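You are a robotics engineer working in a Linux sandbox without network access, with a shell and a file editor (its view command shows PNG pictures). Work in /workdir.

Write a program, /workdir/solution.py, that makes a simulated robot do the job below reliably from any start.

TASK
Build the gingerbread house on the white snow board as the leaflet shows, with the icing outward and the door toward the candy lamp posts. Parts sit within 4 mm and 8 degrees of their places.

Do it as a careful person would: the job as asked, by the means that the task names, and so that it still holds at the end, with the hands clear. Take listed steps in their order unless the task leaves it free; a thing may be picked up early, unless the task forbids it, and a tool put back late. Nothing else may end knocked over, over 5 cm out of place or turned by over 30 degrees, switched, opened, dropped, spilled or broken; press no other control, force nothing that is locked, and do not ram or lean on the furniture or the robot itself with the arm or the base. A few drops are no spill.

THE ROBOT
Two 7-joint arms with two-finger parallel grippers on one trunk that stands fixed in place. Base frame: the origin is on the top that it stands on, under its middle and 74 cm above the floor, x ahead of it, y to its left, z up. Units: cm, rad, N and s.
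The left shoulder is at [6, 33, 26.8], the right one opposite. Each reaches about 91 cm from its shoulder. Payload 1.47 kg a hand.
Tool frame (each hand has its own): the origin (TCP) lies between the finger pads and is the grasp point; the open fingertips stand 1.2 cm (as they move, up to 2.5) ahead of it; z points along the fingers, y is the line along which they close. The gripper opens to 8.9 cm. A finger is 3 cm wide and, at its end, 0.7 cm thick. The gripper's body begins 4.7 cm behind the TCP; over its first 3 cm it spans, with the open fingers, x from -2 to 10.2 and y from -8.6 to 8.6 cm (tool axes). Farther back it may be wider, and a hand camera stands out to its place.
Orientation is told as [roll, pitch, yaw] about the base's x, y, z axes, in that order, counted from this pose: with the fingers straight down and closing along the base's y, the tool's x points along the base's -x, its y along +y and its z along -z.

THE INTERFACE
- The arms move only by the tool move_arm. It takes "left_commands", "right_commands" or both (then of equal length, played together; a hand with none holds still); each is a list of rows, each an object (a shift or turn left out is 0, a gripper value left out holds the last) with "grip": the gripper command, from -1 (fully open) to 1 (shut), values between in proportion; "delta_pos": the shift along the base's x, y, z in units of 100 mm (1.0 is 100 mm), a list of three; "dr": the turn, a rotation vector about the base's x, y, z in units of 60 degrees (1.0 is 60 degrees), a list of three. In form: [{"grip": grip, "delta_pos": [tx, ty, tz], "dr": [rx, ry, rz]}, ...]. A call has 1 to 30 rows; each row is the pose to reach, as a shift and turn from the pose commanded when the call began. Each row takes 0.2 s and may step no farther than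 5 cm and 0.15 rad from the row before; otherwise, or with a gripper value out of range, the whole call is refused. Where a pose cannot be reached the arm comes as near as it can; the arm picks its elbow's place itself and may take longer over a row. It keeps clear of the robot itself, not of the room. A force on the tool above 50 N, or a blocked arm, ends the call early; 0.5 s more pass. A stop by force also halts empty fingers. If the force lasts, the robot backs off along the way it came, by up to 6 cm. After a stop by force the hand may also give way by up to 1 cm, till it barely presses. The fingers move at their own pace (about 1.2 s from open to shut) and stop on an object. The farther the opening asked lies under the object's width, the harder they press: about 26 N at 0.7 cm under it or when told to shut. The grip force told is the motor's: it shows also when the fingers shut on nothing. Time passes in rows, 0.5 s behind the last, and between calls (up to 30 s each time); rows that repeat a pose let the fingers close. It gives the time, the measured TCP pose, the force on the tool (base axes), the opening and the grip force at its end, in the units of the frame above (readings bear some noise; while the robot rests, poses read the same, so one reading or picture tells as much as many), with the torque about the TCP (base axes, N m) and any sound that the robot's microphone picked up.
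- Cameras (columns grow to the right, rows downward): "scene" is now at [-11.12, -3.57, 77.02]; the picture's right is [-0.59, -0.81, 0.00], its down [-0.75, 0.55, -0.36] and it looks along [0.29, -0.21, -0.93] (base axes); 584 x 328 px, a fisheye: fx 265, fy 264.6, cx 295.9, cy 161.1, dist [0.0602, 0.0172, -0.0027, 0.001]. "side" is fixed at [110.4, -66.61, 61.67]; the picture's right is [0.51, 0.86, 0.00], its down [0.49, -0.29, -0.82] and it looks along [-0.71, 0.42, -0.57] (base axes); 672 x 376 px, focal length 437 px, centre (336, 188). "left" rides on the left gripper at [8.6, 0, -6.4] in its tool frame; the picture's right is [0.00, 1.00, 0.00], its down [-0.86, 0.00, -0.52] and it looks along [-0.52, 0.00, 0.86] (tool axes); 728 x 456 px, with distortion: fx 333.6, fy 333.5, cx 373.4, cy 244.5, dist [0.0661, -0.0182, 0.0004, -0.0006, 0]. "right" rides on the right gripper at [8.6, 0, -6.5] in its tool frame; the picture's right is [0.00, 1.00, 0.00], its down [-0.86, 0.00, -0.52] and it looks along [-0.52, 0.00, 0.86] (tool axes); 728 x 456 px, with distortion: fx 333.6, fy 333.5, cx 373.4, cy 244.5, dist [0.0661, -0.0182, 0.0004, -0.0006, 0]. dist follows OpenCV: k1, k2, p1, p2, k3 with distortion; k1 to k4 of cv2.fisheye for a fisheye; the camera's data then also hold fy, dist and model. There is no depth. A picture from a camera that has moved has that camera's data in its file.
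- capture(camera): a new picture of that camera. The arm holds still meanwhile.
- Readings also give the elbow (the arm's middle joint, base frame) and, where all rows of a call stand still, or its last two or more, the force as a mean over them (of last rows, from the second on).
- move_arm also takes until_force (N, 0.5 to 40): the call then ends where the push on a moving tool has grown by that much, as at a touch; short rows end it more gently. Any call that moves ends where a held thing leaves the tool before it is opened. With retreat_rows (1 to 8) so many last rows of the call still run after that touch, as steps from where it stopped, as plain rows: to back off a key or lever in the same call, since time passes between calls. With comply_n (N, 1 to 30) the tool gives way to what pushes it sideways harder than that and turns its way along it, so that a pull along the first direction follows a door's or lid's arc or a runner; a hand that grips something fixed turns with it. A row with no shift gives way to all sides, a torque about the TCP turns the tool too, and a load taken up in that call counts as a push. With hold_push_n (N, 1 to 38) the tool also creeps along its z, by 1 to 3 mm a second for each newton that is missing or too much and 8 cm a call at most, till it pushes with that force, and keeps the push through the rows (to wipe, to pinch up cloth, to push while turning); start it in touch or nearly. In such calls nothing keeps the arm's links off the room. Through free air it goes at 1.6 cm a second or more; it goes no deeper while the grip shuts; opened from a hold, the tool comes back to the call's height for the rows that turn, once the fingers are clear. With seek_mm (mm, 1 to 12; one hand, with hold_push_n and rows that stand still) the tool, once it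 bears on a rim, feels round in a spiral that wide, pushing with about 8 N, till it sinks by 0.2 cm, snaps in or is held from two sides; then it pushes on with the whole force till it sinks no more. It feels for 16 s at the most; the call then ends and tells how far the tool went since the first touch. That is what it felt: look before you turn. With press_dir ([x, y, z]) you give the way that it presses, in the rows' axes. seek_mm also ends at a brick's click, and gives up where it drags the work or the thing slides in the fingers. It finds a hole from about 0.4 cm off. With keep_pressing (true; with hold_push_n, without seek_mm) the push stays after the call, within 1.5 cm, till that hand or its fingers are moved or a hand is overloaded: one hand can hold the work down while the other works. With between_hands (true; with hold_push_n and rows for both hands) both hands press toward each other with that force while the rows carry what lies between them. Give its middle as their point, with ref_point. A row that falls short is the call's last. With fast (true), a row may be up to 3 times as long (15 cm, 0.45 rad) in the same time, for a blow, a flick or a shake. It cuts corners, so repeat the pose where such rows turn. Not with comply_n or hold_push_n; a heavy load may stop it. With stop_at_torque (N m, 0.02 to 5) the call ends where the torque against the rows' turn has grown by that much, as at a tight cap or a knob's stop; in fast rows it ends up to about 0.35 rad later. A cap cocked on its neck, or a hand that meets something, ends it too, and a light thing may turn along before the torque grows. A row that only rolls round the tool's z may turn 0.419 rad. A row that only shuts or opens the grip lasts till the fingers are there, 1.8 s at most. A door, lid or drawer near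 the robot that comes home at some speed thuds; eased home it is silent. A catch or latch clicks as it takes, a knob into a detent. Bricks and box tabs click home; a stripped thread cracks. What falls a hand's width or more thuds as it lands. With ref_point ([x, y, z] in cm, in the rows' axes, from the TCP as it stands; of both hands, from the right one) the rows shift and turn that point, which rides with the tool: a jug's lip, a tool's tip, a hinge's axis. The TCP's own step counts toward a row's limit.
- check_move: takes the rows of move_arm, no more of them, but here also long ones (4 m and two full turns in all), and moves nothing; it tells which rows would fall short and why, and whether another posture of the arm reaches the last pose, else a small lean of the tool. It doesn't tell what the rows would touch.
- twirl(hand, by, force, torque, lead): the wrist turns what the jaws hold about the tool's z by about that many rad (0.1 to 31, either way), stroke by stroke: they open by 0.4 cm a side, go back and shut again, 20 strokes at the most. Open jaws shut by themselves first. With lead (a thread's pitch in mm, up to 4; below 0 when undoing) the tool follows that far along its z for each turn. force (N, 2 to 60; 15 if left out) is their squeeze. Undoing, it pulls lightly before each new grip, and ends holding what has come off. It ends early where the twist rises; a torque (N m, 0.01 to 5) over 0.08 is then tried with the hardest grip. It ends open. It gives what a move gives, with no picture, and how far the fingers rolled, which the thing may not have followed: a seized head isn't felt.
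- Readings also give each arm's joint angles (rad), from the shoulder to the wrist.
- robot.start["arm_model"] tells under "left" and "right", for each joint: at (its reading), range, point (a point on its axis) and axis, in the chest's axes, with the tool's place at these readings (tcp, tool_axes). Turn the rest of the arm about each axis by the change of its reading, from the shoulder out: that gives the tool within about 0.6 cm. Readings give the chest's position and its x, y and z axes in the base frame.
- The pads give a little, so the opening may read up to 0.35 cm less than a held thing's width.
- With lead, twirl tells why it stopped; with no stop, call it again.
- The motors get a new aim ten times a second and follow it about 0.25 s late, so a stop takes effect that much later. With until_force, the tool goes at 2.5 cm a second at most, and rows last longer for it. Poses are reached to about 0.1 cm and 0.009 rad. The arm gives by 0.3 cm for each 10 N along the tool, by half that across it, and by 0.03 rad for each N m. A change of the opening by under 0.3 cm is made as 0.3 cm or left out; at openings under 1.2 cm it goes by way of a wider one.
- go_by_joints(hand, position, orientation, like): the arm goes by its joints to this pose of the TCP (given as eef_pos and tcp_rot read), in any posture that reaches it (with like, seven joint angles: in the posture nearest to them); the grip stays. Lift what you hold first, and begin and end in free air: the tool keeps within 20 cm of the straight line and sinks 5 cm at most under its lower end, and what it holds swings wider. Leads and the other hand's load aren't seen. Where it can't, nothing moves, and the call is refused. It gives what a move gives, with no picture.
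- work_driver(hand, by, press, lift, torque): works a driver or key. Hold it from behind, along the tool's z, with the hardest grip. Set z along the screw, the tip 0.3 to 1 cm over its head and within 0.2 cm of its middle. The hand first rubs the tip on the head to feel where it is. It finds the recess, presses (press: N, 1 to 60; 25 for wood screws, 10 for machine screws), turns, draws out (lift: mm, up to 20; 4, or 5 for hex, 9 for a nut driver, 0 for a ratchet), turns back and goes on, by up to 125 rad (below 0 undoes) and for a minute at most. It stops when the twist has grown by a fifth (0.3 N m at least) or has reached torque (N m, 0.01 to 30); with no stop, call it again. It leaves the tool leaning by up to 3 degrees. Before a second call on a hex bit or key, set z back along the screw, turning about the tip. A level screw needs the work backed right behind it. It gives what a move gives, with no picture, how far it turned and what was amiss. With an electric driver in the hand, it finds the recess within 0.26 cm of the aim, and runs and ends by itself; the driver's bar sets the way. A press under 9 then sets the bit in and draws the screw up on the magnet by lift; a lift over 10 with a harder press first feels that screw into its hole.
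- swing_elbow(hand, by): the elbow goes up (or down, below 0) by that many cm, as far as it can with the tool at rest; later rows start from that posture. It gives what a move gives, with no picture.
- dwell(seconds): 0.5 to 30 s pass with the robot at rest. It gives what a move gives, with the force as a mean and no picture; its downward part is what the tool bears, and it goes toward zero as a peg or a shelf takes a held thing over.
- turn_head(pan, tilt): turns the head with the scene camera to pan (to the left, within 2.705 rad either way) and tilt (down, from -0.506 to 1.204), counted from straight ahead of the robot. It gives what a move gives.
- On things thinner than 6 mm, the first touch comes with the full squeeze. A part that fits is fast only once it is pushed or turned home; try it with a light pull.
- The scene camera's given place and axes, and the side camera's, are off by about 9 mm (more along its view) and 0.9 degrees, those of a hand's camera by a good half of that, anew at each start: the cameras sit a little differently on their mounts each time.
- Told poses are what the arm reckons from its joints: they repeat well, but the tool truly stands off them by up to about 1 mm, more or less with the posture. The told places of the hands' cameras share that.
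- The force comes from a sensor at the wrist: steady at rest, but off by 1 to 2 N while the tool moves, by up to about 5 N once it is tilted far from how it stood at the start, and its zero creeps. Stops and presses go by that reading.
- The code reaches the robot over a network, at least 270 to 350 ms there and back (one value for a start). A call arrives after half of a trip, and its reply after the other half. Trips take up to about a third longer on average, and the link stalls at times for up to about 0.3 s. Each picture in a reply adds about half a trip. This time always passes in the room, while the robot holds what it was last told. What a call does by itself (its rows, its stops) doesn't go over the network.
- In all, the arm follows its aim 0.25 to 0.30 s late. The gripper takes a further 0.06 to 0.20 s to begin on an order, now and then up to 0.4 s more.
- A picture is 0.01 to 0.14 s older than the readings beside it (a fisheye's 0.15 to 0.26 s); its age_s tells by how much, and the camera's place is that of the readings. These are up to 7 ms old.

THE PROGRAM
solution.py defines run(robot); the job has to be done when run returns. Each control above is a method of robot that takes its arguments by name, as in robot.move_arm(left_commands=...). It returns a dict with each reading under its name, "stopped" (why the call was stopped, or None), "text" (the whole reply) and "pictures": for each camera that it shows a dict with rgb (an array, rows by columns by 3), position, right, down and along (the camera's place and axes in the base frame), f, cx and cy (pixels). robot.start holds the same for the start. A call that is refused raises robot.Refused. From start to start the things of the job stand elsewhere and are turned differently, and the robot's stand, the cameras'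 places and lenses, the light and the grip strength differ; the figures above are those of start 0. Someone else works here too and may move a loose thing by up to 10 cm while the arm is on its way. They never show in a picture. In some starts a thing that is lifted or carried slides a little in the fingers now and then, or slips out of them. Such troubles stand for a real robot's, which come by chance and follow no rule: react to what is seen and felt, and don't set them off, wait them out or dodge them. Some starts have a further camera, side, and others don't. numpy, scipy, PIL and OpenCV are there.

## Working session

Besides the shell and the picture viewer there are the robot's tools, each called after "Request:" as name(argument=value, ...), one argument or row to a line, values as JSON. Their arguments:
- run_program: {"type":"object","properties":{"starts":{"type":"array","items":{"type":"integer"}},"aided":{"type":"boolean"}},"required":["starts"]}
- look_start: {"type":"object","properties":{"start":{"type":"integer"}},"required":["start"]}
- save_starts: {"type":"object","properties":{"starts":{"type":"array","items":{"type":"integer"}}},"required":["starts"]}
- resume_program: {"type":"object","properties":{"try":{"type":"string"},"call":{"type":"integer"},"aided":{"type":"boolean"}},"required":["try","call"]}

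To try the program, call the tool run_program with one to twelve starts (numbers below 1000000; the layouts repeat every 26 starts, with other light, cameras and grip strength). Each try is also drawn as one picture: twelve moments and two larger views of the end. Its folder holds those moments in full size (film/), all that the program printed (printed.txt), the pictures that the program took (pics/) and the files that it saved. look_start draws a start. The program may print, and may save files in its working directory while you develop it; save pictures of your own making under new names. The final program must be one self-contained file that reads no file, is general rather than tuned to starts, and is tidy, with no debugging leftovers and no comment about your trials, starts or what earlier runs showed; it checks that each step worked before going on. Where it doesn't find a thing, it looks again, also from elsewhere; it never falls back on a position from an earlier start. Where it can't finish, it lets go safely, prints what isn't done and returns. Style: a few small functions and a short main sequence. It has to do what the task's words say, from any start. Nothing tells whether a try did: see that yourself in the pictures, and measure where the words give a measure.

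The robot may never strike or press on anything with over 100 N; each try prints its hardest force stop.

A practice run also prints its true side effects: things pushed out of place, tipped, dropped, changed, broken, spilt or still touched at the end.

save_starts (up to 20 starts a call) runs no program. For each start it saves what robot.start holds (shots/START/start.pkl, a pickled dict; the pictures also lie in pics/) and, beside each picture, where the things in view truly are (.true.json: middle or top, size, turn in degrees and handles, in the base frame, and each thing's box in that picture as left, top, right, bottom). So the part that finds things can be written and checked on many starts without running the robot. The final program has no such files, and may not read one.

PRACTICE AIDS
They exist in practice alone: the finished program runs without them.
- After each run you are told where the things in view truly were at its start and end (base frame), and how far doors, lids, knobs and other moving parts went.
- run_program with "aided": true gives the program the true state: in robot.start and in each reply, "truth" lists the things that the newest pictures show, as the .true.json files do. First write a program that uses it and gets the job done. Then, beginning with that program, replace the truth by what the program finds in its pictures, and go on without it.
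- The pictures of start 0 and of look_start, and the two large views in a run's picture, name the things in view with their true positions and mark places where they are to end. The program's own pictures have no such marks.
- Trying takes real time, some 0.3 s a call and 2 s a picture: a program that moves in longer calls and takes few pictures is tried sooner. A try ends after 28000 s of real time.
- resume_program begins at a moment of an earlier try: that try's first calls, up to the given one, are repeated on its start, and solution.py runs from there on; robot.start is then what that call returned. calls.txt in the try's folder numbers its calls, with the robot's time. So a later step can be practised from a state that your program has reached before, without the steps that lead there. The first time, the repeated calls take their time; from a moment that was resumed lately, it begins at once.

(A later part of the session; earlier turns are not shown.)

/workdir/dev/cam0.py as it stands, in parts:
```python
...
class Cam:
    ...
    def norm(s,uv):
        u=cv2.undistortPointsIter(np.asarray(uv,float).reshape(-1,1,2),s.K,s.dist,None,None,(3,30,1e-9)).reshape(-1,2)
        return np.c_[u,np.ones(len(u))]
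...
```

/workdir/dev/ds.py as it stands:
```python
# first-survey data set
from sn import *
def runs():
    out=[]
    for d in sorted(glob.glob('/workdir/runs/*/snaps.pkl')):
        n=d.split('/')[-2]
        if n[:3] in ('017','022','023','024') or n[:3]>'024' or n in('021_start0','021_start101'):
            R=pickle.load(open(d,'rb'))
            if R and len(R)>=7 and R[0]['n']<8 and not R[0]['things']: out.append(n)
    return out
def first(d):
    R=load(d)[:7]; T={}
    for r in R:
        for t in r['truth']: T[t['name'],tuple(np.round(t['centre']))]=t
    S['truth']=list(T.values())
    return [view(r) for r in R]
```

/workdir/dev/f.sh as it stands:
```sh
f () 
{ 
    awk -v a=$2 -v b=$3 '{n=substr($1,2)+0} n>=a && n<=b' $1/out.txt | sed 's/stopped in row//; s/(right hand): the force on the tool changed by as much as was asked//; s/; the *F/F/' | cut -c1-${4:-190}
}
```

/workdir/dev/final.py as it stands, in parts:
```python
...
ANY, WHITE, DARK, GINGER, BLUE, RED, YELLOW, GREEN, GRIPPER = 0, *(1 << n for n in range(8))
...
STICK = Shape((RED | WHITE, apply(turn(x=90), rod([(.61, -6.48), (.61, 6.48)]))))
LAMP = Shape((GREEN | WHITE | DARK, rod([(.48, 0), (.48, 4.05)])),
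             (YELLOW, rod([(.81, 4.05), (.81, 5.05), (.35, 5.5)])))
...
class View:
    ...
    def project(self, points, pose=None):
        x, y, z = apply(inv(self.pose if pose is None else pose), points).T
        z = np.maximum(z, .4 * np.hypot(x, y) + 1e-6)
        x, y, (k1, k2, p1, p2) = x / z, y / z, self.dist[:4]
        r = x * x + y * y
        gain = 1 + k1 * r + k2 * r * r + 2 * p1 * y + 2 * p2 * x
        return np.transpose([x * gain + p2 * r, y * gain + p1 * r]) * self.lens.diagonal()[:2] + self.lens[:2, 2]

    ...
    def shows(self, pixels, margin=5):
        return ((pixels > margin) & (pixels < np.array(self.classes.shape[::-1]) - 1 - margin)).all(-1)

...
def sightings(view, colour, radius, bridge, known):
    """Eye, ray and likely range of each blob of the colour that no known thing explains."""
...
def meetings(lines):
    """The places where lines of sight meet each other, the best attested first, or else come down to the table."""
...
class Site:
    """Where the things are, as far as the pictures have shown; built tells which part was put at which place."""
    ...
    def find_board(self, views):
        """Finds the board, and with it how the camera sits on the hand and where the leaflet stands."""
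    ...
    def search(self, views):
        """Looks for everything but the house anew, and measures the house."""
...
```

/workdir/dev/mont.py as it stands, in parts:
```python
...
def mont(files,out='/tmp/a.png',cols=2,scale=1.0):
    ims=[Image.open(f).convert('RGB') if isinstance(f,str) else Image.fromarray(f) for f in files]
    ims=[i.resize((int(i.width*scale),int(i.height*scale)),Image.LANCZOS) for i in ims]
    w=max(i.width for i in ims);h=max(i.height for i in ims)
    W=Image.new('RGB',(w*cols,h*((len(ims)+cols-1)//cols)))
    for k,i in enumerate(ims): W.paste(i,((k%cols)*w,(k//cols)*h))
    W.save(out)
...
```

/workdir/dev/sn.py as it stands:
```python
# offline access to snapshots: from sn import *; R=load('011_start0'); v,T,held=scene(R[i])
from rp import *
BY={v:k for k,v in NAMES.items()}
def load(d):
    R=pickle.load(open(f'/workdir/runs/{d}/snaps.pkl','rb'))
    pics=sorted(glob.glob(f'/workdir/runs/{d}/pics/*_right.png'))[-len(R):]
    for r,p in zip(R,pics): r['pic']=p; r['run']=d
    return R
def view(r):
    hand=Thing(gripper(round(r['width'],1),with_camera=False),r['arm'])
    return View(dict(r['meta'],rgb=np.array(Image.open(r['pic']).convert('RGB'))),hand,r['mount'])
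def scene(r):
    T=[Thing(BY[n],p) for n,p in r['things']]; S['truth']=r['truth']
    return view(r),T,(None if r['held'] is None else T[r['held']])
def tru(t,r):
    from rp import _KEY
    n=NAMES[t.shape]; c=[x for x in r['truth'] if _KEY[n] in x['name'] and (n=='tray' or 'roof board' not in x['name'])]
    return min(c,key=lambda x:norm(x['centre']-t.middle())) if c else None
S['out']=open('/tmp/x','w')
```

Request:
run_program(
  starts=[580,581,582,583,584,585,586,587],
  aided=true,
)

```text
start 580: the program ran to its end; ended at 1634 s after 584 calls; force stops 0; side effects: none; picture: runs/037_start580/film.png
truly, at the start (base frame, cm): white snow board middle [47.9, -19.1, 1.2], turned -13.0 degrees; gingerbread window gable middle [23.5, -6.8, 6.5], turned 0.0 degrees; gingerbread door gable middle [23.5, -12.4, 6.5], turned 0.0 degrees; gingerbread side wall middle [23.5, -18.0, 4.2], turned 0.0 degrees; gingerbread side wall middle [23.5, -23.6, 4.2], turned 0.0 degrees; gingerbread roof middle [75.0, -10.0, 2.3], turned 91.0 degrees; gingerbread roof middle [75.2, -21.6, 2.3], turned 91.0 degrees; peppermint ridge stick middle [75.4, -30.6, 2.3], turned 91.0 degrees; candy lamp post middle [17.6, -31.3, 3.8], turned -10.0 degrees; candy lamp post middle [29.5, -26.3, 3.8], turned -106.0 degrees; iced fir cookie middle [23.5, -29.2, 4.4], turned 0.0 degrees; gingerbread leaflet middle [47.6, 12.2, 13.3], turned 1.0 degrees; gingerbread rack middle [23.5, -18.0, 1.2], turned 0.0 degrees; roof board middle [75.2, -19.4, 1.1], turned 1.0 degrees
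truly, at the end (base frame, cm): white snow board middle [47.9, -19.1, 1.2], turned -13.0 degrees; gingerbread window gable middle [49.8, -11.3, 6.7], turned 167.0 degrees; gingerbread door gable middle [47.2, -22.0, 6.7], turned -13.0 degrees; gingerbread side wall middle [53.6, -17.8, 4.4], turned 77.0 degrees; gingerbread side wall middle [43.5, -15.6, 4.4], turned -103.0 degrees; gingerbread roof middle [65.4, -17.9, 1.3], turned -27.0 degrees; gingerbread roof middle [44.5, -15.7, 10.7], turned 166.0 degrees; peppermint ridge stick middle [75.4, -30.6, 2.3], turned 91.0 degrees; candy lamp post middle [17.6, -31.3, 3.8], turned -10.0 degrees; candy lamp post middle [29.5, -26.3, 3.8], turned -106.0 degrees; iced fir cookie middle [23.5, -29.2, 4.4], turned 0.0 degrees; gingerbread rack middle [23.5, -18.0, 1.2], turned 0.0 degrees; gingerbread leaflet middle [47.6, 12.2, 13.3], turned 1.0 degrees; roof board middle [75.2, -19.4, 1.1], turned 1.0 degrees
left roof: test drop
right roof: no part for it is within reach
right roof: no part for it is within reach
right roof: no part for it is within reach
right roof: no part for it is within reach
right roof: no part for it is within reach
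right roof: no part for it is within reach
right roof: no part for it is within reach
right roof: no part for it is within reach
Not done: right roof, ridge stick, right lamp post, left lamp post, fir

start 581: the program ran to its end; ended at 1295 s after 495 calls; force stops 0; side effects: none; picture: runs/037_start581/film.png
truly, at the start (base frame, cm): white snow board middle [48.3, -18.9, 1.2], turned 3.0 degrees; gingerbread window gable middle [23.5, -6.8, 6.5], turned 0.0 degrees; gingerbread door gable middle [23.5, -12.4, 6.5], turned 0.0 degrees; gingerbread side wall middle [23.5, -18.0, 4.2], turned 0.0 degrees; gingerbread side wall middle [23.5, -23.6, 4.2], turned 0.0 degrees; gingerbread roof middle [72.5, -8.6, 2.3], turned 90.0 degrees; gingerbread roof middle [72.5, -20.2, 2.3], turned 90.0 degrees; peppermint ridge stick middle [72.5, -29.2, 2.3], turned 90.0 degrees; candy lamp post middle [11.5, -21.8, 2.8], turned 123.0 degrees; candy lamp post middle [30.1, -29.8, 3.8], turned 0.0 degrees; iced fir cookie middle [23.5, -29.2, 4.4], turned 0.0 degrees; gingerbread leaflet middle [45.2, 11.2, 13.3], turned 8.0 degrees; gingerbread rack middle [23.5, -18.0, 1.2], turned 0.0 degrees
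truly, at the end (base frame, cm): white snow board middle [48.1, -19.0, 1.2], turned 3.0 degrees; gingerbread window gable middle [47.7, -11.0, 6.7], turned -177.0 degrees; gingerbread door gable middle [48.2, -21.9, 6.7], turned 4.0 degrees; gingerbread side wall middle [53.0, -16.1, 4.4], turned 93.0 degrees; gingerbread side wall middle [42.8, -16.7, 4.4], turned -87.0 degrees; gingerbread roof middle [58.1, -13.7, 5.5], turned 6.0 degrees; gingerbread roof middle [43.8, -16.6, 10.7], turned -177.0 degrees; peppermint ridge stick middle [72.5, -29.2, 2.3], turned 90.0 degrees; candy lamp post middle [11.5, -21.8, 2.8], turned 123.0 degrees; candy lamp post middle [30.1, -29.8, 3.8], turned 0.0 degrees; iced fir cookie middle [23.5, -29.2, 4.4], turned 0.0 degrees; gingerbread rack middle [23.5, -18.0, 1.2], turned 0.0 degrees; gingerbread leaflet middle [45.2, 11.2, 13.3], turned 8.0 degrees; roof board middle [72.5, -18.0, 1.1], turned 0.0 degrees
right roof: test drop
right roof: no part for it is within reach
right roof: no part for it is within reach
right roof: no part for it is within reach
right roof: no part for it is within reach
right roof: no part for it is within reach
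right roof: no part for it is within reach
right roof: no part for it is within reach
Not done: right roof, ridge stick, right lamp post, left lamp post, fir

start 582: the program ran to its end; ended at 1625 s after 579 calls; force stops 0; side effects: none; picture: runs/037_start582/film.png
truly, at the start (base frame, cm): white snow board middle [49.9, -20.2, 1.2], turned -9.0 degrees; gingerbread window gable middle [23.5, -6.8, 6.5], turned 0.0 degrees; gingerbread door gable middle [23.5, -12.4, 6.5], turned 0.0 degrees; gingerbread side wall middle [23.5, -18.0, 4.2], turned 0.0 degrees; gingerbread side wall middle [23.5, -23.6, 4.2], turned 0.0 degrees; gingerbread roof middle [76.1, -10.0, 2.3], turned 85.0 degrees; gingerbread roof middle [75.2, -21.6, 2.3], turned 85.0 degrees; peppermint ridge stick middle [74.4, -30.6, 2.3], turned 85.0 degrees; candy lamp post middle [17.7, -15.2, 3.8], turned -60.0 degrees; candy lamp post middle [34.7, -26.8, 1.2], turned 83.0 degrees; iced fir cookie middle [23.5, -29.2, 4.4], turned 0.0 degrees; gingerbread leaflet middle [42.0, 10.0, 13.3], turned 6.0 degrees; gingerbread rack middle [23.5, -18.0, 1.2], turned 0.0 degrees; roof board middle [75.3, -19.4, 1.1], turned -5.0 degrees
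truly, at the end (base frame, cm): white snow board middle [49.9, -20.2, 1.2], turned -9.0 degrees; gingerbread window gable middle [51.2, -12.3, 6.7], turned 171.0 degrees; gingerbread door gable middle [49.4, -23.1, 6.7], turned -9.0 degrees; gingerbread side wall middle [55.4, -18.5, 4.4], turned 81.0 degrees; gingerbread side wall middle [45.3, -16.9, 4.4], turned -99.0 degrees; gingerbread roof middle [46.2, -17.0, 10.7], turned 171.0 degrees; gingerbread roof middle [70.0, -17.8, 2.3], turned 82.0 degrees; peppermint ridge stick middle [74.4, -30.6, 2.3], turned 85.0 degrees; candy lamp post middle [17.7, -15.2, 3.8], turned -60.0 degrees; candy lamp post middle [34.7, -26.8, 1.2], turned 82.0 degrees; iced fir cookie middle [23.5, -29.2, 4.4], turned 0.0 degrees; gingerbread rack middle [23.5, -18.0, 1.2], turned 0.0 degrees; gingerbread leaflet middle [42.0, 10.0, 13.3], turned 6.0 degrees; roof board middle [75.3, -19.4, 1.1], turned -5.0 degrees
left roof: test drop
right roof: no part for it is within reach
right roof: no part for it is within reach
right roof: no part for it is within reach
right roof: no part for it is within reach
right roof: no part for it is within reach
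right roof: no part for it is within reach
right roof: no part for it is within reach
right roof: no part for it is within reach
Not done: right roof, ridge stick, right lamp post, left lamp post, fir

start 583: the program ran to its end; ended at 865 s after 360 calls; force stops 0; side effects: none; picture: runs/037_start583/film.png
truly, at the start (base frame, cm): white snow board middle [52.0, -18.9, 1.2], turned 1.0 degrees; gingerbread window gable middle [23.5, -6.8, 6.5], turned 0.0 degrees; gingerbread door gable middle [23.5, -12.4, 6.5], turned 0.0 degrees; gingerbread side wall middle [23.5, -18.0, 4.2], turned 0.0 degrees; gingerbread side wall middle [23.5, -23.6, 4.2], turned 0.0 degrees; gingerbread roof middle [75.8, -8.4, 2.3], turned 95.0 degrees; gingerbread roof middle [76.8, -19.9, 2.3], turned 95.0 degrees; peppermint ridge stick middle [77.5, -28.9, 2.3], turned 95.0 degrees; candy lamp post middle [8.4, -23.0, 2.8], turned -124.0 degrees; candy lamp post middle [30.1, -29.8, 3.8], turned 0.0 degrees; iced fir cookie middle [23.5, -29.2, 4.4], turned 0.0 degrees; gingerbread leaflet middle [46.2, 10.4, 13.3], turned -3.0 degrees; gingerbread rack middle [23.5, -18.0, 1.2], turned 0.0 degrees
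truly, at the end (base frame, cm): white snow board middle [51.7, -18.8, 1.2], turned 0.0 degrees; gingerbread window gable middle [51.8, -10.7, 6.7], turned -180.0 degrees; gingerbread door gable middle [51.7, -21.8, 6.7], turned 0.0 degrees; gingerbread side wall middle [56.9, -16.3, 4.4], turned 90.0 degrees; gingerbread side wall middle [46.6, -16.4, 4.4], turned -90.0 degrees; gingerbread roof middle [47.6, -16.2, 10.7], turned 180.0 degrees; gingerbread roof middle [55.9, -16.1, 10.7], turned 180.0 degrees; peppermint ridge stick middle [51.7, -16.4, 13.1], turned 179.0 degrees; candy lamp post middle [49.0, -26.6, 4.0], turned 79.0 degrees; candy lamp post middle [54.5, -26.6, 4.0], turned -91.0 degrees; iced fir cookie middle [59.7, -26.0, 4.6], turned 0.0 degrees; gingerbread rack middle [23.5, -18.0, 1.2], turned 0.0 degrees; gingerbread leaflet middle [46.2, 10.4, 13.3], turned -3.0 degrees
right roof: test drop
The house is built.

start 584: the program ran to its end; ended at 1267 s after 535 calls; force stops 0; side effects: none; picture: runs/037_start584/film.png
truly, at the start (base frame, cm): white snow board middle [50.2, -21.2, 1.2], turned 0.0 degrees; gingerbread window gable middle [23.5, -6.8, 6.5], turned 0.0 degrees; gingerbread door gable middle [23.5, -12.4, 6.5], turned 0.0 degrees; gingerbread side wall middle [23.5, -18.0, 4.2], turned 0.0 degrees; gingerbread side wall middle [23.5, -23.6, 4.2], turned 0.0 degrees; gingerbread roof middle [72.5, -8.6, 2.3], turned 90.0 degrees; gingerbread roof middle [72.5, -20.2, 2.3], turned 90.0 degrees; peppermint ridge stick middle [72.5, -29.2, 2.3], turned 90.0 degrees; candy lamp post middle [14.0, -24.7, 2.8], turned 30.0 degrees; candy lamp post middle [33.2, -24.2, 2.8], turned 159.0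 degrees; iced fir cookie middle [23.5, -29.2, 4.4], turned 0.0 degrees; gingerbread leaflet middle [38.9, 11.5, 13.3], turned -12.0 degrees; gingerbread rack middle [23.5, -18.0, 1.2], turned 0.0 degrees
truly, at the end (base frame, cm): white snow board middle [50.0, -21.2, 1.2], turned -1.0 degrees; gingerbread window gable middle [50.2, -13.2, 6.7], turned 179.0 degrees; gingerbread door gable middle [50.0, -24.1, 6.7], turned -1.0 degrees; gingerbread side wall middle [55.2, -18.8, 4.4], turned 89.0 degrees; gingerbread side wall middle [44.9, -18.5, 4.4], turned -91.0 degrees; gingerbread roof middle [45.9, -18.6, 10.7], turned 179.0 degrees; gingerbread roof middle [54.2, -18.8, 10.7], turned -1.0 degrees; peppermint ridge stick middle [50.1, -18.7, 13.1], turned 179.0 degrees; candy lamp post middle [47.0, -28.9, 4.0], turned -86.0 degrees; candy lamp post middle [52.6, -29.0, 4.0], turned 95.0 degrees; iced fir cookie middle [57.8, -28.5, 4.6], turned -1.0 degrees; gingerbread rack middle [23.5, -18.0, 1.2], turned 0.0 degrees; gingerbread leaflet middle [38.9, 11.5, 13.3], turned -12.0 degrees; roof board middle [72.5, -18.0, 1.1], turned 0.0 degrees
right roof: test drop
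The house is built.

start 585: the program ran to its end; ended at 1174 s after 481 calls; force stops 0; side effects: none; picture: runs/037_start585/film.png
truly, at the start (base frame, cm): white snow board middle [47.8, -17.4, 1.2], turned -2.0 degrees; gingerbread window gable middle [23.5, -6.8, 6.5], turned 0.0 degrees; gingerbread door gable middle [23.5, -12.4, 6.5], turned 0.0 degrees; gingerbread side wall middle [23.5, -18.0, 4.2], turned 0.0 degrees; gingerbread side wall middle [23.5, -23.6, 4.2], turned 0.0 degrees; gingerbread roof middle [77.5, -1.2, 1.9], turned 94.0 degrees; gingerbread roof middle [72.5, -20.2, 2.3], turned 90.0 degrees; peppermint ridge stick middle [72.5, -29.2, 2.3], turned 90.0 degrees; candy lamp post middle [15.7, -21.5, 3.8], turned -105.0 degrees; candy lamp post middle [34.7, -18.2, 1.4], turned 119.0 degrees; iced fir cookie middle [23.5, -29.2, 4.4], turned 0.0 degrees; gingerbread leaflet middle [46.5, 10.3, 13.3], turned 1.0 degrees; gingerbread rack middle [23.5, -18.0, 1.2], turned 0.0 degrees; roof board middle [72.5, -18.0, 1.1], turned 0.0 degrees
truly, at the end (base frame, cm): white snow board middle [47.7, -17.4, 1.2], turned -2.0 degrees; gingerbread window gable middle [48.1, -9.5, 6.7], turned 178.0 degrees; gingerbread door gable middle [47.6, -20.5, 6.7], turned -2.0 degrees; gingerbread side wall middle [53.0, -15.2, 4.4], turned 88.0 degrees; gingerbread side wall middle [42.6, -14.7, 4.4], turned -93.0 degrees; gingerbread roof middle [52.0, -15.1, 10.7], turned -2.0 degrees; gingerbread roof middle [43.7, -14.8, 10.7], turned 178.0 degrees; peppermint ridge stick middle [47.8, -15.1, 13.1], turned 178.0 degrees; candy lamp post middle [44.6, -25.1, 4.0], turned 133.0 degrees; candy lamp post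 middle [50.2, -25.3, 4.0], turned 134.0 degrees; iced fir cookie middle [55.4, -24.9, 4.6], turned -2.0 degrees; gingerbread rack middle [23.5, -18.0, 1.2], turned 0.0 degrees; gingerbread leaflet middle [46.5, 10.3, 13.3], turned 1.0 degrees; roof board middle [72.5, -18.0, 1.1], turned 0.0 degrees
right roof: test drop
The house is built.

start 586: the program ran to its end; ended at 1576 s after 635 calls; force stops 0; side effects: none; picture: runs/037_start586/film.png
truly, at the start (base frame, cm): white snow board middle [48.6, -19.8, 1.2], turned -8.0 degrees; gingerbread window gable middle [24.4, -7.1, 6.5], turned -1.0 degrees; gingerbread door gable middle [24.3, -12.7, 6.5], turned -1.0 degrees; gingerbread side wall middle [24.2, -18.3, 4.2], turned -1.0 degrees; gingerbread side wall middle [24.1, -23.9, 4.2], turned -1.0 degrees; gingerbread roof middle [72.5, -8.6, 2.3], turned 90.0 degrees; gingerbread roof middle [72.5, -20.2, 2.3], turned 90.0 degrees; peppermint ridge stick middle [72.5, -29.2, 2.3], turned 90.0 degrees; candy lamp post middle [15.8, -18.1, 3.8], turned 155.0 degrees; candy lamp post middle [31.9, -26.1, 3.8], turned -175.0 degrees; iced fir cookie middle [24.0, -29.5, 4.4], turned -1.0 degrees; gingerbread leaflet middle [47.5, 12.2, 13.3], turned 10.0 degrees; gingerbread rack middle [24.2, -18.3, 1.2], turned -1.0 degrees; roof board middle [72.5, -18.0, 1.1], turned 0.0 degrees
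truly, at the end (base frame, cm): white snow board middle [48.6, -19.7, 1.2], turned -9.0 degrees; gingerbread window gable middle [49.8, -12.0, 6.7], turned 171.0 degrees; gingerbread door gable middle [48.2, -22.7, 6.7], turned -8.0 degrees; gingerbread side wall middle [54.1, -18.0, 4.4], turned 82.0 degrees; gingerbread side wall middle [43.9, -16.6, 4.4], turned -98.0 degrees; gingerbread roof middle [44.9, -16.6, 10.7], turned 171.0 degrees; gingerbread roof middle [53.1, -17.9, 10.7], turned -9.0 degrees; peppermint ridge stick middle [49.0, -17.2, 13.1], turned 171.0 degrees; candy lamp post middle [44.7, -27.0, 4.0], turned -5.0 degrees; candy lamp post middle [50.2, -27.9, 4.0], turned 112.0 degrees; iced fir cookie middle [55.4, -28.1, 4.6], turned -9.0 degrees; gingerbread rack middle [24.2, -18.3, 1.2], turned -1.0 degrees; roof board middle [72.5, -18.0, 1.1], turned 0.0 degrees; gingerbread leaflet middle [47.5, 12.2, 13.3], turned 10.0 degrees
right roof: test drop
The house is built.

start 587: the program ran to its end; ended at 2067 s after 817 calls; force stops 0; side effects: none; picture: runs/037_start587/film.png
truly, at the start (base frame, cm): white snow board middle [49.3, -17.3, 1.2], turned 18.0 degrees; gingerbread window gable middle [23.5, -6.8, 6.5], turned 0.0 degrees; gingerbread door gable middle [23.5, -12.4, 6.5], turned 0.0 degrees; gingerbread side wall middle [23.5, -18.0, 4.2], turned 0.0 degrees; gingerbread side wall middle [23.5, -23.6, 4.2], turned 0.0 degrees; gingerbread roof middle [76.0, -10.3, 2.3], turned 85.0 degrees; gingerbread roof middle [75.0, -21.9, 2.3], turned 85.0 degrees; peppermint ridge stick middle [74.3, -30.9, 2.3], turned 85.0 degrees; candy lamp post middle [12.2, -23.9, 0.7], turned -88.0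 degrees; candy lamp post middle [34.8, -23.0, 0.7], turned -97.0 degrees; iced fir cookie middle [23.5, -29.2, 4.4], turned 0.0 degrees; gingerbread leaflet middle [42.7, 11.2, 13.3], turned 6.0 degrees; gingerbread rack middle [23.5, -18.0, 1.2], turned 0.0 degrees; roof board middle [75.2, -19.7, 1.1], turned -5.0 degrees
truly, at the end (base frame, cm): white snow board middle [49.0, -17.3, 1.2], turned 18.0 degrees; gingerbread window gable middle [46.6, -9.8, 6.7], turned -162.0 degrees; gingerbread door gable middle [50.0, -20.3, 6.7], turned 18.0 degrees; gingerbread side wall middle [53.2, -13.3, 4.4], turned 108.0 degrees; gingerbread side wall middle [43.5, -16.7, 4.4], turned -72.0 degrees; gingerbread roof middle [44.3, -16.3, 10.7], turned 18.0 degrees; gingerbread roof middle [52.2, -13.8, 10.7], turned 18.0 degrees; peppermint ridge stick middle [48.2, -14.9, 13.1], turned -162.0 degrees; candy lamp post middle [48.8, -25.7, 4.0], turned 159.0 degrees; candy lamp post middle [54.1, -23.9, 4.0], turned -84.0 degrees; iced fir cookie middle [58.9, -21.7, 4.6], turned 18.0 degrees; gingerbread rack middle [23.5, -18.0, 1.2], turned 0.0 degrees; gingerbread leaflet middle [42.7, 11.2, 13.3], turned 6.0 degrees; roof board middle [75.2, -19.7, 1.1], turned -5.0 degrees
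right roof: a part has moved
right roof: test drop
right wall: stopped in row 10 (right hand): the held thing left the tool; the commanded pose is now the measured one
The house is built.
```

```bash
cd /workdir/dev; python3 - <<'EOF'
from sn import *
ims=[]
for s in 580,581,582:
    R=load(f'037_start{s}')
    for k in (-7,-6,-3):
        ims.append(np.array(Image.open(R[k]['pic']).convert('RGB')))
    print([ (t['centre'],t['tilt']) for t in R[-7]['truth'] if 'gingerbread roof' in t['name']])
mont(ims,'/tmp/a.png',3)
EOF
grep "TESTDROP" ../runs/037_*/out.txt; cat /tmp/t7_0 | cut -c1-200 | grep "None\|!\|FLIP"; wc -l /tmp/t7_0
```

```text
[([65.4, -17.9, 1.3], 180), ([44.5, -15.7, 10.7], 40)]
[([58.1, -13.7, 5.5], 64), ([43.8, -16.6, 10.7], 40)]
[([46.2, -17.0, 10.7], 40), ([70.0, -17.8, 2.3], 155)]
../runs/037_start580/out.txt:[167 393s] PRINT TESTDROP roof (56 -13 24)
../runs/037_start581/out.txt:[193 450s] PRINT TESTDROP roof (57 -15 20)
../runs/037_start582/out.txt:[163 383s] PRINT TESTDROP roof (55 -18 24)
../runs/037_start583/out.txt:[193 458s] PRINT TESTDROP roof (60 -17 20)
../runs/037_start584/out.txt:[195 456s] PRINT TESTDROP roof (60 -16 20)
../runs/037_start585/out.txt:[191 453s] PRINT TESTDROP roof (58 -13 19)
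../runs/037_start586/out.txt:[238 584s] PRINT TESTDROP roof (59 -16 20)
../runs/037_start587/out.txt:[251 592s] PRINT TESTDROP roof (56 -14 20)
286 bo 96 ra 81 tr 86 !0.3 si 74[88/-40] si 70[81/-44] do 65[105/-11/-6] wi 65[131/0/98] fi 41 ro 74 ro 75 !0.3 st 63 !0.3 la 80 la 78 21s
401 bo 94 ra 84 tr 88 si 73[110/-26] si 73[96/-31] do 68[108/-15/-2] wi 67[162/0/122] fi 44 ro 75 ro 68 st 71 la 86 lamp:None 16s
401 bo 94 ra 83 tr 91 si 74[94/-26] si 73[101/-32] do 70[116/-15/3] wi 65[165/0/126] fi 43 ro 74 ro 70 st 70 la 86 lamp:None 16s
435 bo 94 ra 84 tr 89 si 66[122/-41] si 77[97/-38] do 79[126/-16/6] wi 72[143/2/109] fi 56 ro 79 roof:None st 84 la 89 la 91 21s
42 /tmp/t7_0
```

View /tmp/a.png

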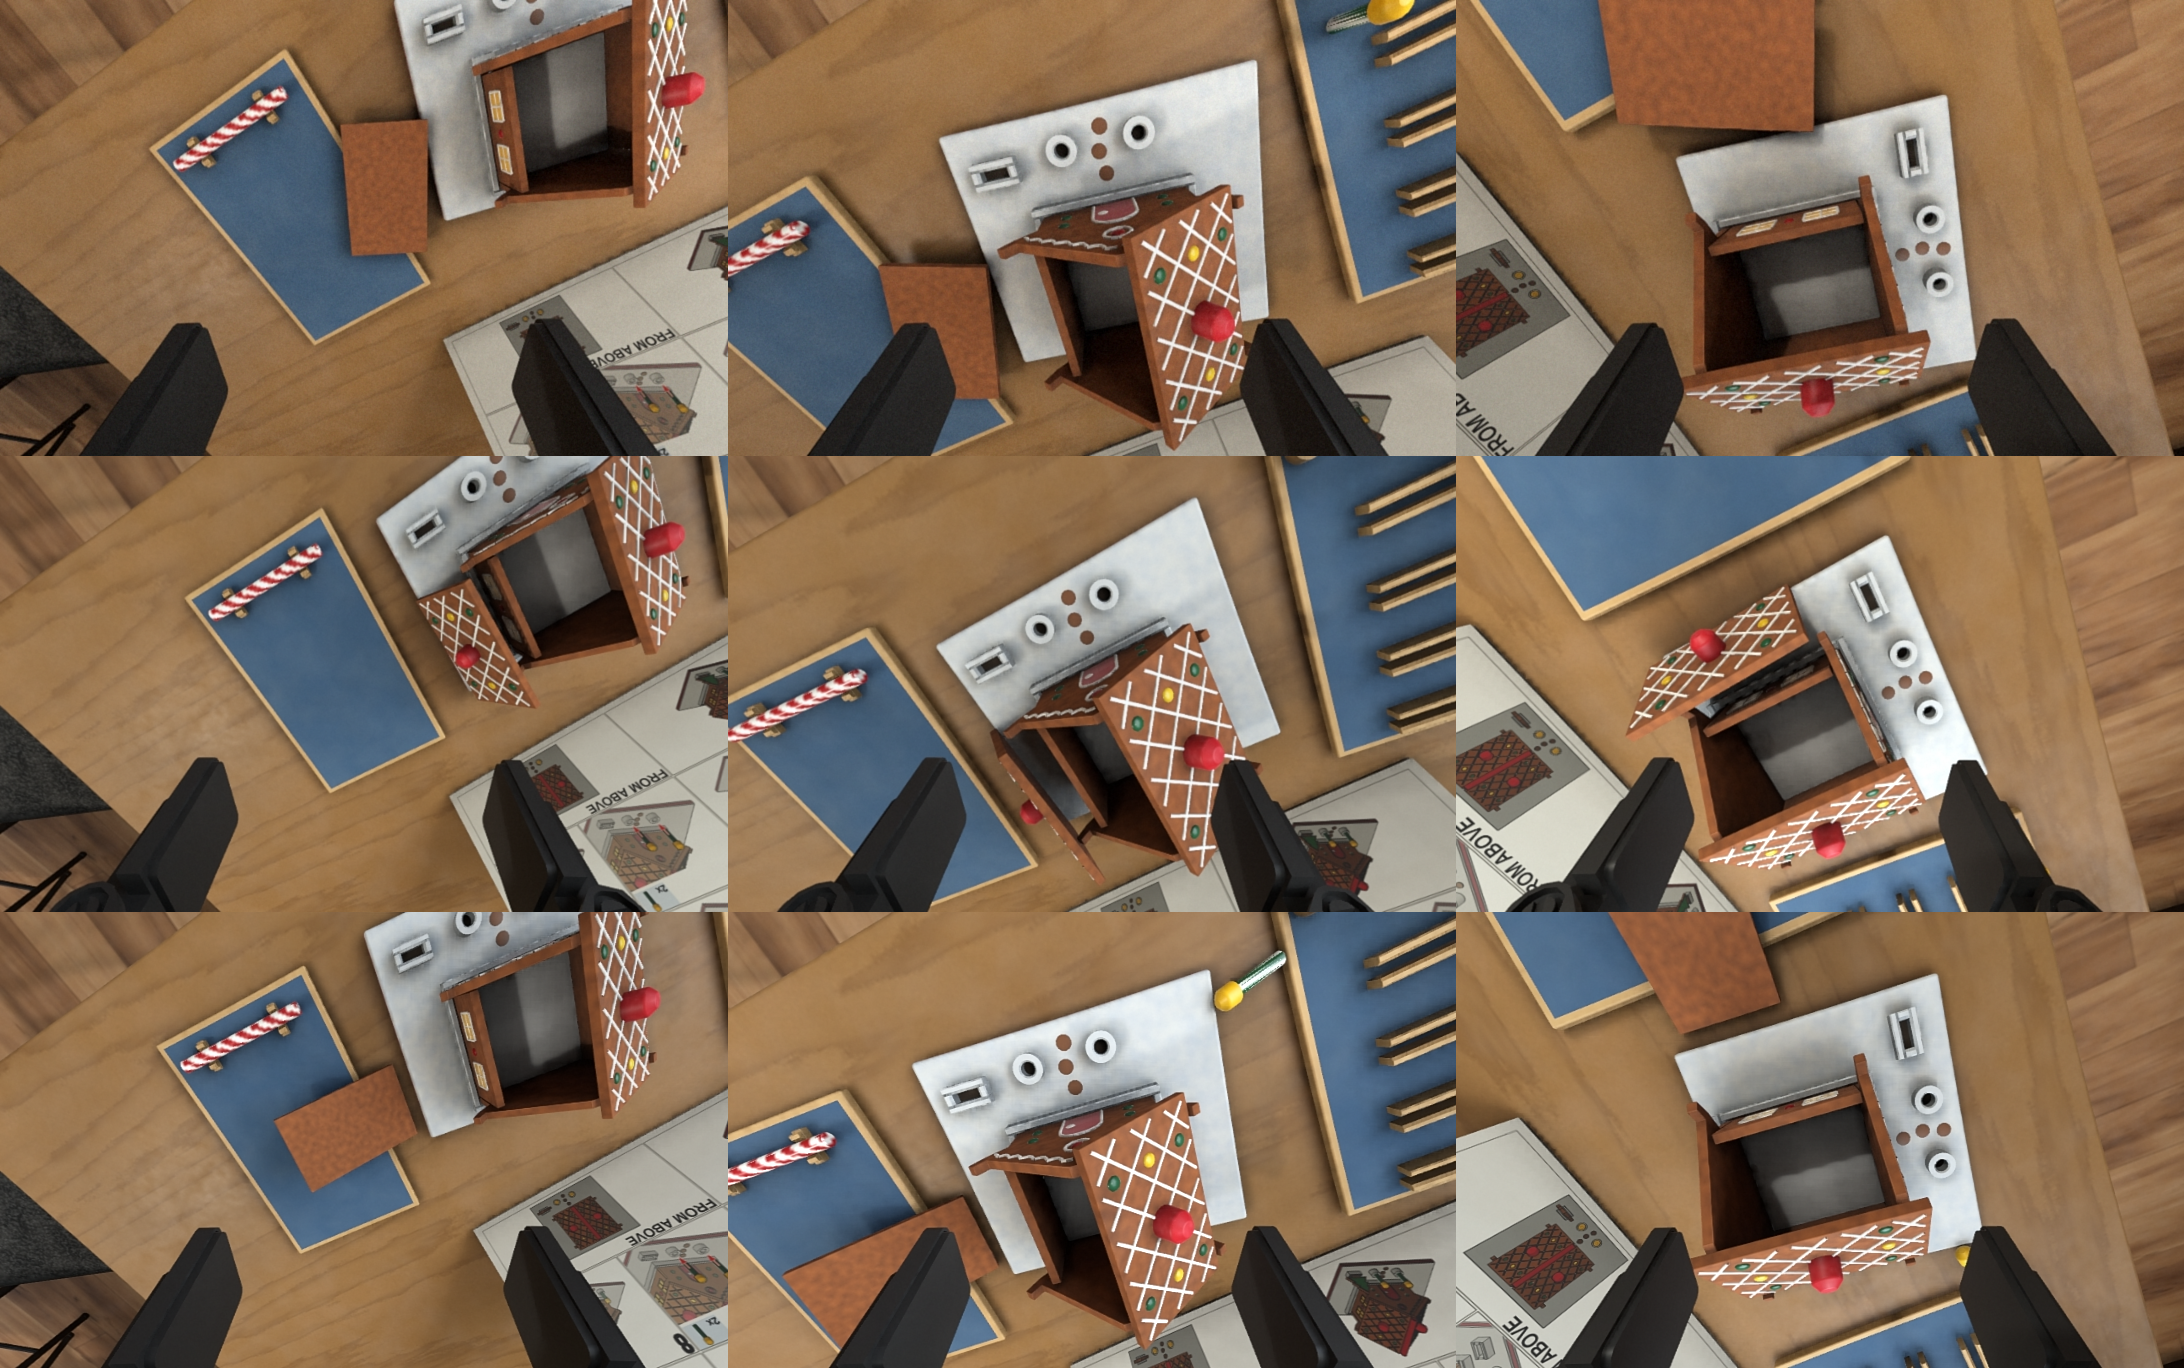

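```bash
cd /workdir/dev; python3 - <<'EOF'
import pickle,glob,numpy as np
jobs=0
for f in sorted(glob.glob('/workdir/runs/0[23]*/calls.pkl')):
    st,C=pickle.load(open(f,'rb')); jobs+=1
    t0=None
    for i,(n,k,r) in enumerate(C):
        if isinstance(r,str): continue
        if n=='move_arm' and len(k.get('right_commands',[]))==1 and 'grip' in k['right_commands'][0] and r['right_finger_force']>1: t0=r['t']; p0=np.array(r['right_eef_pos']); w=r['right_grip_width']
        if r.get('stopped') and 'left the tool' in r['stopped']:
            print(f.split('/')[-2],i,'w',w,'dt',round(r['t']-t0,1),'from',p0.round(),'at',np.round(r['right_eef_pos']),r['stopped'][11:18],len(k['right_commands']))
print(jobs)
EOF
```

```text
020_start4 189 w 0.69 dt 12.5 from [ 58. -30.   7.] at [ 58. -30.   7.] row 11  13
021_start0 195 w 1.91 dt 4.5 from [ 76. -10.   5.] at [ 76. -10.  20.] row 7 ( 20
021_start101 191 w 1.92 dt 4.3 from [ 76. -10.   5.] at [ 76. -10.  18.] row 6 ( 20
026_start433 186 w 1.95 dt 4.0 from [ 71. -23.   5.] at [ 71. -23.  17.] row 4 ( 20
026_start435 207 w 1.97 dt 5.1 from [72. -8.  5.] at [ 66. -12.  20.] row 10  20
028_start476 260 w 1.96 dt 4.3 from [ 77. -12.   5.] at [ 76. -12.  15.] row 4 ( 20
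029_start520 246 w 0.72 dt 1.3 from [ 34. -25.   4.] at [ 34. -25.   5.] row 3 ( 6
030_start529 215 w 1.12 dt 1.8 from [ 73. -29.   4.] at [ 73. -29.   6.] row 5 ( 7
030_start534 316 w 0.68 dt 16.6 from [ 24. -29.   6.] at [ 56. -28.   6.] row 14  14
030_start535 162 w 1.96 dt 1.8 from [ 75. -22.   5.] at [ 75. -21.   7.] row 6 ( 7
030_start536 32 w 0.64 dt 4.8 from [23. -7.  9.] at [26. -7. 20.] row 8 ( 20
030_start536 195 w 1.96 dt 2.1 from [73. -9.  5.] at [73. -9.  7.] row 7 ( 7
033_start532 190 w 1.96 dt 1.9 from [73. -8.  5.] at [73. -8.  7.] row 6 ( 7
033_start547 33 w 0.59 dt 10.9 from [23. -7.  9.] at [ 51. -14.  20.] row 13  14
034_start554 164 w 1.93 dt 7.2 from [ 75. -10.   5.] at [ 43. -15.  23.] row 20  20
034_start555 189 w 1.96 dt 5.5 from [72. -8.  5.] at [ 66. -11.  20.] row 11  20
034_start556 266 w 1.0 dt 16.7 from [ 34. -27.   3.] at [ 70. -24.   5.] row 4 ( 9
034_start558 188 w 1.95 dt 2.3 from [72. -8.  5.] at [72. -8.  8.] row 7 ( 7
034_start561 162 w 1.93 dt 7.4 from [ 75. -22.   5.] at [ 50. -18.  24.] row 20  20
037_start587 331 w 1.91 dt 5.4 from [ 60. -12.   5.] at [ 67. -17.  18.] row 10  19
122
```

```bash
cd /workdir/runs; source ../dev/f.sh; f 037_start581 193 260 | grep "roof\|PRINT\|check" | cut -c1-170 | head -20; grep "PLAN\|PRINT\|INSPECT" 037_start587/out.txt | cut -c1-130 | sed -n 8,40p
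```

```text
[193 450s] PRINT TESTDROP roof (57 -15 20)
[195 453s] PRINT right roof: test drop
[211 484s]   best roof [(464, 734), (442, 710), (434, 686)] at(58.1 -13.6 5.5) tilt 64 ERR(-0.0 0.1 0.0) ttilt 64
[211 484s]   best roof [(516, 790), (513, 797), (511, 790)] at(43.8 -16.6 10.7) tilt 40 ERR(0.0 0.0 0.0) ttilt 40
[211 484s]   track roof (516, 790) at(43.8 -16.6 10.7) tilt 40 ERR(0.0 0.0 0.0) ttilt 40
[215 511s] PLAN none roof at(58.1 -13.6 5.5) tilt 64 ERR(-0.0 0.1 0.0) ttilt 64
[215 511s] PRINT right roof: no part for it is within reach
[245 570s]   best roof [(787, 1216), (739, 1137), (660, 993)] at(58.0 -13.7 5.6) tilt 60 ERR(-0.1 0.0 0.1) ttilt 64
[245 570s]   best roof [(1018, 1620), (1014, 1620), (1014, 1620)] at(43.8 -16.6 10.7) tilt 40 ERR(0.0 -0.0 0.0) ttilt 40
[245 570s]   track roof (1013, 1620) at(43.8 -16.6 10.7) tilt 40 ERR(0.0 -0.0 0.0) ttilt 40
[249 615s] PLAN none roof at(58.0 -13.7 5.6) tilt 60 ERR(-0.1 0.0 0.1) ttilt 64
[249 615s] PRINT right roof: no part for it is within reach
[156 369s] INSPECT [0.18, 0.1, 0.14]
[158 371s] PLAN side drawback [0] tcp (0.0 -0.0 5.1) z (-0.21 0.00 -0.98) pick lean/twist (-0 12) 157 put (11 4) 91 cpu 26
[186 437s] INSPECT [0.24, 0.17, 0.21, 0.47]
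[188 439s] PLAN roof drawback [0.5] tcp (0.4 0.0 3.6) z (0.21 0.00 -0.98) pick lean/twist (12 -1) 80 put (9 -27) 172 cpu 28
[214 498s] INSPECT [0.18, 0.12, 0.21, 0.0, 0.14]
[216 500s] PLAN roof drawback [0.5] tcp (0.3 -0.3 3.6) z (0.15 -0.15 -0.98) pick lean/twist (8 -9) 204 put (-18 27) 131 cpu 31
[221 511s] PRINT right roof: a part has moved
[242 568s] PLAN roof drawback [0.5] tcp (0.3 -0.3 3.6) z (0.15 -0.15 -0.98) pick lean/twist (8 -9) 210 put (-18 27) 131 cpu 44
[251 592s] PRINT TESTDROP roof (56 -14 20)
[253 595s] PRINT right roof: test drop
[288 699s] PLAN roof drawback [0.5] tcp (0.3 -0.3 3.6) z (0.15 -0.15 -0.98) pick lean/twist (18 -27) 316 put (8 -9) 205 cpu 75
[324 802s] PLAN roof drawback [0.5] tcp (0.3 -0.3 3.6) z (0.15 -0.15 -0.98) pick lean/twist (-7 1) 141 put (8 -9) 213 cpu 89
[332 822s] PRINT right wall: stopped in row 10 (right hand): the held thing left the tool; the commanded pose is now the measured 
[383 963s] PLAN side drawback [0.5] tcp (0.0 -0.0 5.1) z (-0.00 0.00 -1.00) pick lean/twist (3 -9) 265 put (-0 -0) 265 cpu 140
[412 1032s] INSPECT [0.2, 0.25, 0.13, 0.45]
[414 1033s] PLAN roof drawback [0.5] tcp (-0.4 0.0 3.6) z (-0.21 0.00 -0.98) pick lean/twist (-6 6) 206 put (9 -27) 172 cpu 142
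[440 1092s] INSPECT [0.24, 0.24, 0.12, 0.0, 0.08]
[442 1094s] PLAN roof drawback [0.5] tcp (0.3 -0.3 3.6) z (0.15 -0.15 -0.98) pick lean/twist (7 -9) 204 put (-18 27) 131 cpu 144
[468 1156s] INSPECT [0.17, 0.36, 0.0, 0.0, 0.14, 0.28]
[470 1158s] PLAN stick drawback [2] tcp (0.0 0.0 2.0) z (-0.00 -0.00 -1.00) pick lean/twist (0 1) 173 put (-0 -0) 265 cpu 148
[495 1214s] INSPECT [0.19, 0.32, 0.0, 0.0, 0.13, 0.26, 0.33]
[514 1264s] PLAN none lamp at(34.7 -23.0 0.7) tilt 86 ERR(-0.1 0.0 0.0) ttilt 86
[515 1266s] PLAN none lamp at(34.7 -23.0 0.7) tilt 86 ERR(-0.1 0.0 0.0) ttilt 86
[517 1267s] PLAN fallen drawback [0.8333333333333334] tcp (2.1 0.0 2.2) z (-1.00 0.00 -0.00) pick lean/twist (1 -4) 174 put (-4 -0
[569 1403s] PLAN fallen drawback [0.3333333333333333] tcp (2.5 0.0 3.1) z (-0.82 0.00 -0.57) pick lean/twist (31 3) 100 put (55 -5
[622 1545s] PLAN lamp drawback [0] tcp (0.0 0.1 5.1) z (-0.00 -0.26 -0.97) pick lean/twist (14 6) 106 put (14 5) 105 cpu 216
[650 1629s] INSPECT [0.17, 0.34, 0.0, 0.0, 0.1, 0.25, 0.37, 0.12]
[669 1677s] PLAN none lamp at(12.3 -23.8 0.8) tilt 86 ERR(0.1 0.1 0.1) ttilt 86
[670 1678s] PLAN none lamp at(12.3 -23.8 0.8) tilt 86 ERR(0.1 0.1 0.1) ttilt 86
[672 1679s] PLAN fallen drawback [1.6666666666666667] tcp (2.5 -0.0 1.9) z (-0.91 0.00 0.42) pick lean/twist (-1 29) 156 put (-29 
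[725 1821s] PLAN fallen drawback [0.3333333333333333] tcp (2.5 0.0 3.1) z (-0.82 0.00 -0.57) pick lean/twist (31 2) 99 put (55 -4)
[760 1915s] PLAN lamp drawback [0] tcp (0.1 -0.1 5.1) z (-0.13 0.22 -0.97) pick lean/twist (13 7) 110 put (14 5) 106 cpu 275
[788 2001s] INSPECT [0.17, 0.31, 0.0, 0.0, 0.08, 0.24, 0.32, 0.19, 0.18]
```

```bash
cd /workdir/runs; for d in 0*_start401 0*_start435; do echo $d; awk '{n=substr($1,2)+0} n<60' $d/out.txt | grep "best lamp\|best roof" | cut -c1-150; done; wc -l /tmp/t7_0; cat /tmp/t7_0 | cut -c1-200 | grep "None\|!\|FLIP"
```

```text
024_start401
026_start401
[18 38s]   best roof [(291, 395), (254, 360), (0, 55)] at(76.8 -19.9 2.3) tilt 0 ERR(-0.0 0.0 -0.0) ttilt 0
[18 38s]   best roof [(254, 360), (0, 55), (7, 167)] at(75.9 -8.2 2.2) tilt 2 ERR(0.1 0.2 -0.1) ttilt 0
[18 38s]   best lamp [(129, 150), (21, 79), (23, 111)] at(30.0 -29.7 3.9) tilt 3 ERR(-0.1 0.1 0.1) ttilt 0
[18 38s]   best lamp [(23, 111), (25, 136), (2, 57)] None
[33 78s]   best roof [(632, 851), (513, 693), (0, 55)] at(76.8 -19.9 2.3) tilt 0 ERR(-0.0 0.0 -0.0) ttilt 0
[33 78s]   best roof [(513, 693), (0, 55), (0, 106)] at(75.8 -8.2 2.3) tilt 2 ERR(0.0 0.2 -0.0) ttilt 0
[33 78s]   best lamp [(232, 281), (230, 276), (136, 222)] at(30.0 -29.8 3.8) tilt 3 ERR(-0.1 0.0 0.0) ttilt 0
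[33 78s]   best lamp [(136, 222), (83, 175), (29, 185)] at(8.3 -23.0 2.8) tilt 2 ERR(-0.1 0.0 0.0) ttilt 0
026_start435
[18 38s]   best roof [(384, 489), (368, 467), (0, 46)] at(72.4 -8.5 2.3) tilt 0 ERR(-0.1 0.1 -0.0) ttilt 0
[18 38s]   best roof [(0, 46), (0, 83), (9, 205)] None
[18 38s]   best lamp [(194, 221), (135, 146), (93, 210)] at(28.4 -21.8 3.8) tilt 0 ERR(-0.1 0.1 0.0) ttilt 0
[18 38s]   best lamp [(135, 146), (93, 210), (28, 71)] at(17.3 -20.9 3.8) tilt 3 ERR(-0.1 -0.0 0.0) ttilt 0
[33 81s]   best roof [(870, 1143), (758, 955), (675, 866)] at(72.4 -20.1 2.3) tilt 0 ERR(-0.1 0.1 -0.0) ttilt 0
[33 81s]   best roof [(758, 955), (675, 866), (0, 45)] at(72.4 -8.5 2.3) tilt 0 ERR(-0.1 0.1 -0.0) ttilt 0
[33 81s]   best lamp [(391, 450), (302, 328), (148, 480)] at(28.4 -21.8 3.8) tilt 0 ERR(-0.1 0.1 0.0) ttilt 0
[33 81s]   best lamp [(302, 328), (143, 511), (32, 197)] at(17.4 -20.9 3.8) tilt 0 ERR(-0.0 -0.0 -0.0) ttilt 0
42 /tmp/t7_0
286 bo 96 ra 81 tr 86 !0.3 si 74[88/-40] si 70[81/-44] do 65[105/-11/-6] wi 65[131/0/98] fi 41 ro 74 ro 75 !0.3 st 63 !0.3 la 80 la 78 21s
401 bo 94 ra 84 tr 88 si 73[110/-26] si 73[96/-31] do 68[108/-15/-2] wi 67[162/0/122] fi 44 ro 75 ro 68 st 71 la 86 lamp:None 16s
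401 bo 94 ra 83 tr 91 si 74[94/-26] si 73[101/-32] do 70[116/-15/3] wi 65[165/0/126] fi 43 ro 74 ro 70 st 70 la 86 lamp:None 16s
435 bo 94 ra 84 tr 89 si 66[122/-41] si 77[97/-38] do 79[126/-16/6] wi 72[143/2/109] fi 56 ro 79 roof:None st 84 la 89 la 91 21s
```

```bash
cd /workdir/dev; tail -2 /tmp/t7_0 | cut -c1-200; cat > t24.py <<'EOF'
from ds import *
import builtins; print=builtins.print
V=first('026_start435'); s=Site(); s.find_board(V); s.search(V)
known=[t for t in s.known() if t.shape not in (STICK,LAMP)]
P=np.array([72.4,-20.1,2.6]); ims=[]
for v in V:
    L=sightings(v,RED,1,3,known)
    for e,r,rg in L:
        miss=norm(np.cross(P-e,r))
        if miss<2: print('eye',e,'miss',round(miss,2),'range',round(rg,1),round(norm(P-e),1))
    px=v.project([P])[0]
    if v.shows(px[None],0)[0]:
        im=(np.clip(v.rgb,0,1)*255).astype(np.uint8); m=im.copy(); m[v.classes&RED>0]=(0,255,255)
        for a in im,m:
            a=cv2.copyMakeBorder(a,100,100,100,100,0); x,y=px.astype(int)+100; ims.append(cv2.resize(a[y-70:y+70,x-70:x+70],None,fx=2,fy=2))
print(meetings([l for v in V for l in sightings(v,RED,1,3,known)]))
mont(ims,'/tmp/a.png',4)
EOF
python3 t24.py
```

```text
  File "<string>", line 817, in seeds
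ValueError: matmul: Input operand 0 does not have enough dimensions (has 0, gufunc core with signature (n?,k),(k,m?)->(n?,m?) requires 1)
eye [ 63.25 -27.73  38.15] miss 0.07 range 34.9 37.5
eye [ 51.47 -30.88  28.89] miss 0.1 range 25.0 35.3
eye [44.64 -8.62 30.81] miss 0.9 range 31.8 41.2
eye [65.64 -4.36 37.48] miss 0.03 range 38.8 38.9
[array([ 72.43, -20.16,   1.54]), array([ 77.2 , -29.01,   1.8 ]), array([ 74.22, -29.1 ,   1.8 ]), array([ 72.48, -29.08,   1.8 ]), array([43.95, 47.36,  1.8 ]), array([50.65, 10.5 ,  1.8 ]), array([30.11,  8.08,  1.8 ]), array([27.21,  9.32,  1.8 ])]
```

View /tmp/a.png

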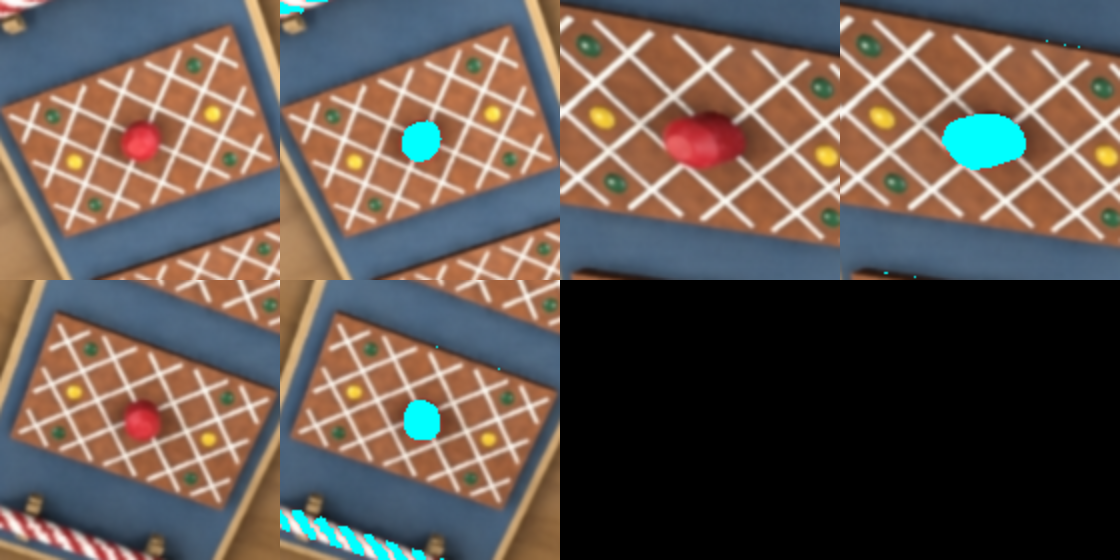

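```bash
cd /workdir/dev; grep -v "^ \|Trace\|Value" /tmp/t7_0 | tail -2 | cut -c1-100; python3 - <<'EOF'
from ds import *
import builtins; print=builtins.print
L=runs(); print(len(L)); n=len([l for l in open('/tmp/t7_0') if l[0].isdigit()]); d=L[0::2][n]; print(n,d,L[0::2][n-1])
print(len(load(d)),len(glob.glob(f'/workdir/runs/{d}/pics/*_right.png')),sorted(os.listdir(f'/workdir/runs/{d}/pics'))[:10])
EOF
```

```text
541 bo 95 ra 82 tr 86 si 67[95/-39] si 73[85/-30] do 76[102/-18/-1] wi 61[171/0/142] fi 45 ro 77 ro 
543 bo 95 ra 82 tr 88 si 74[102/-38] si 74[91/-47] do 74[86/-18/0] wi 62[126/0/98] fi 41 ro 78 ro 80
116
34 030_start528 029_start543
77 78 ['000_left.json', '000_left.png', '000_right.json', '000_right.png', '000_scene.json', '000_scene.png', '000_side.json', '000_side.png', '008_right.json', '008_right.png']
```

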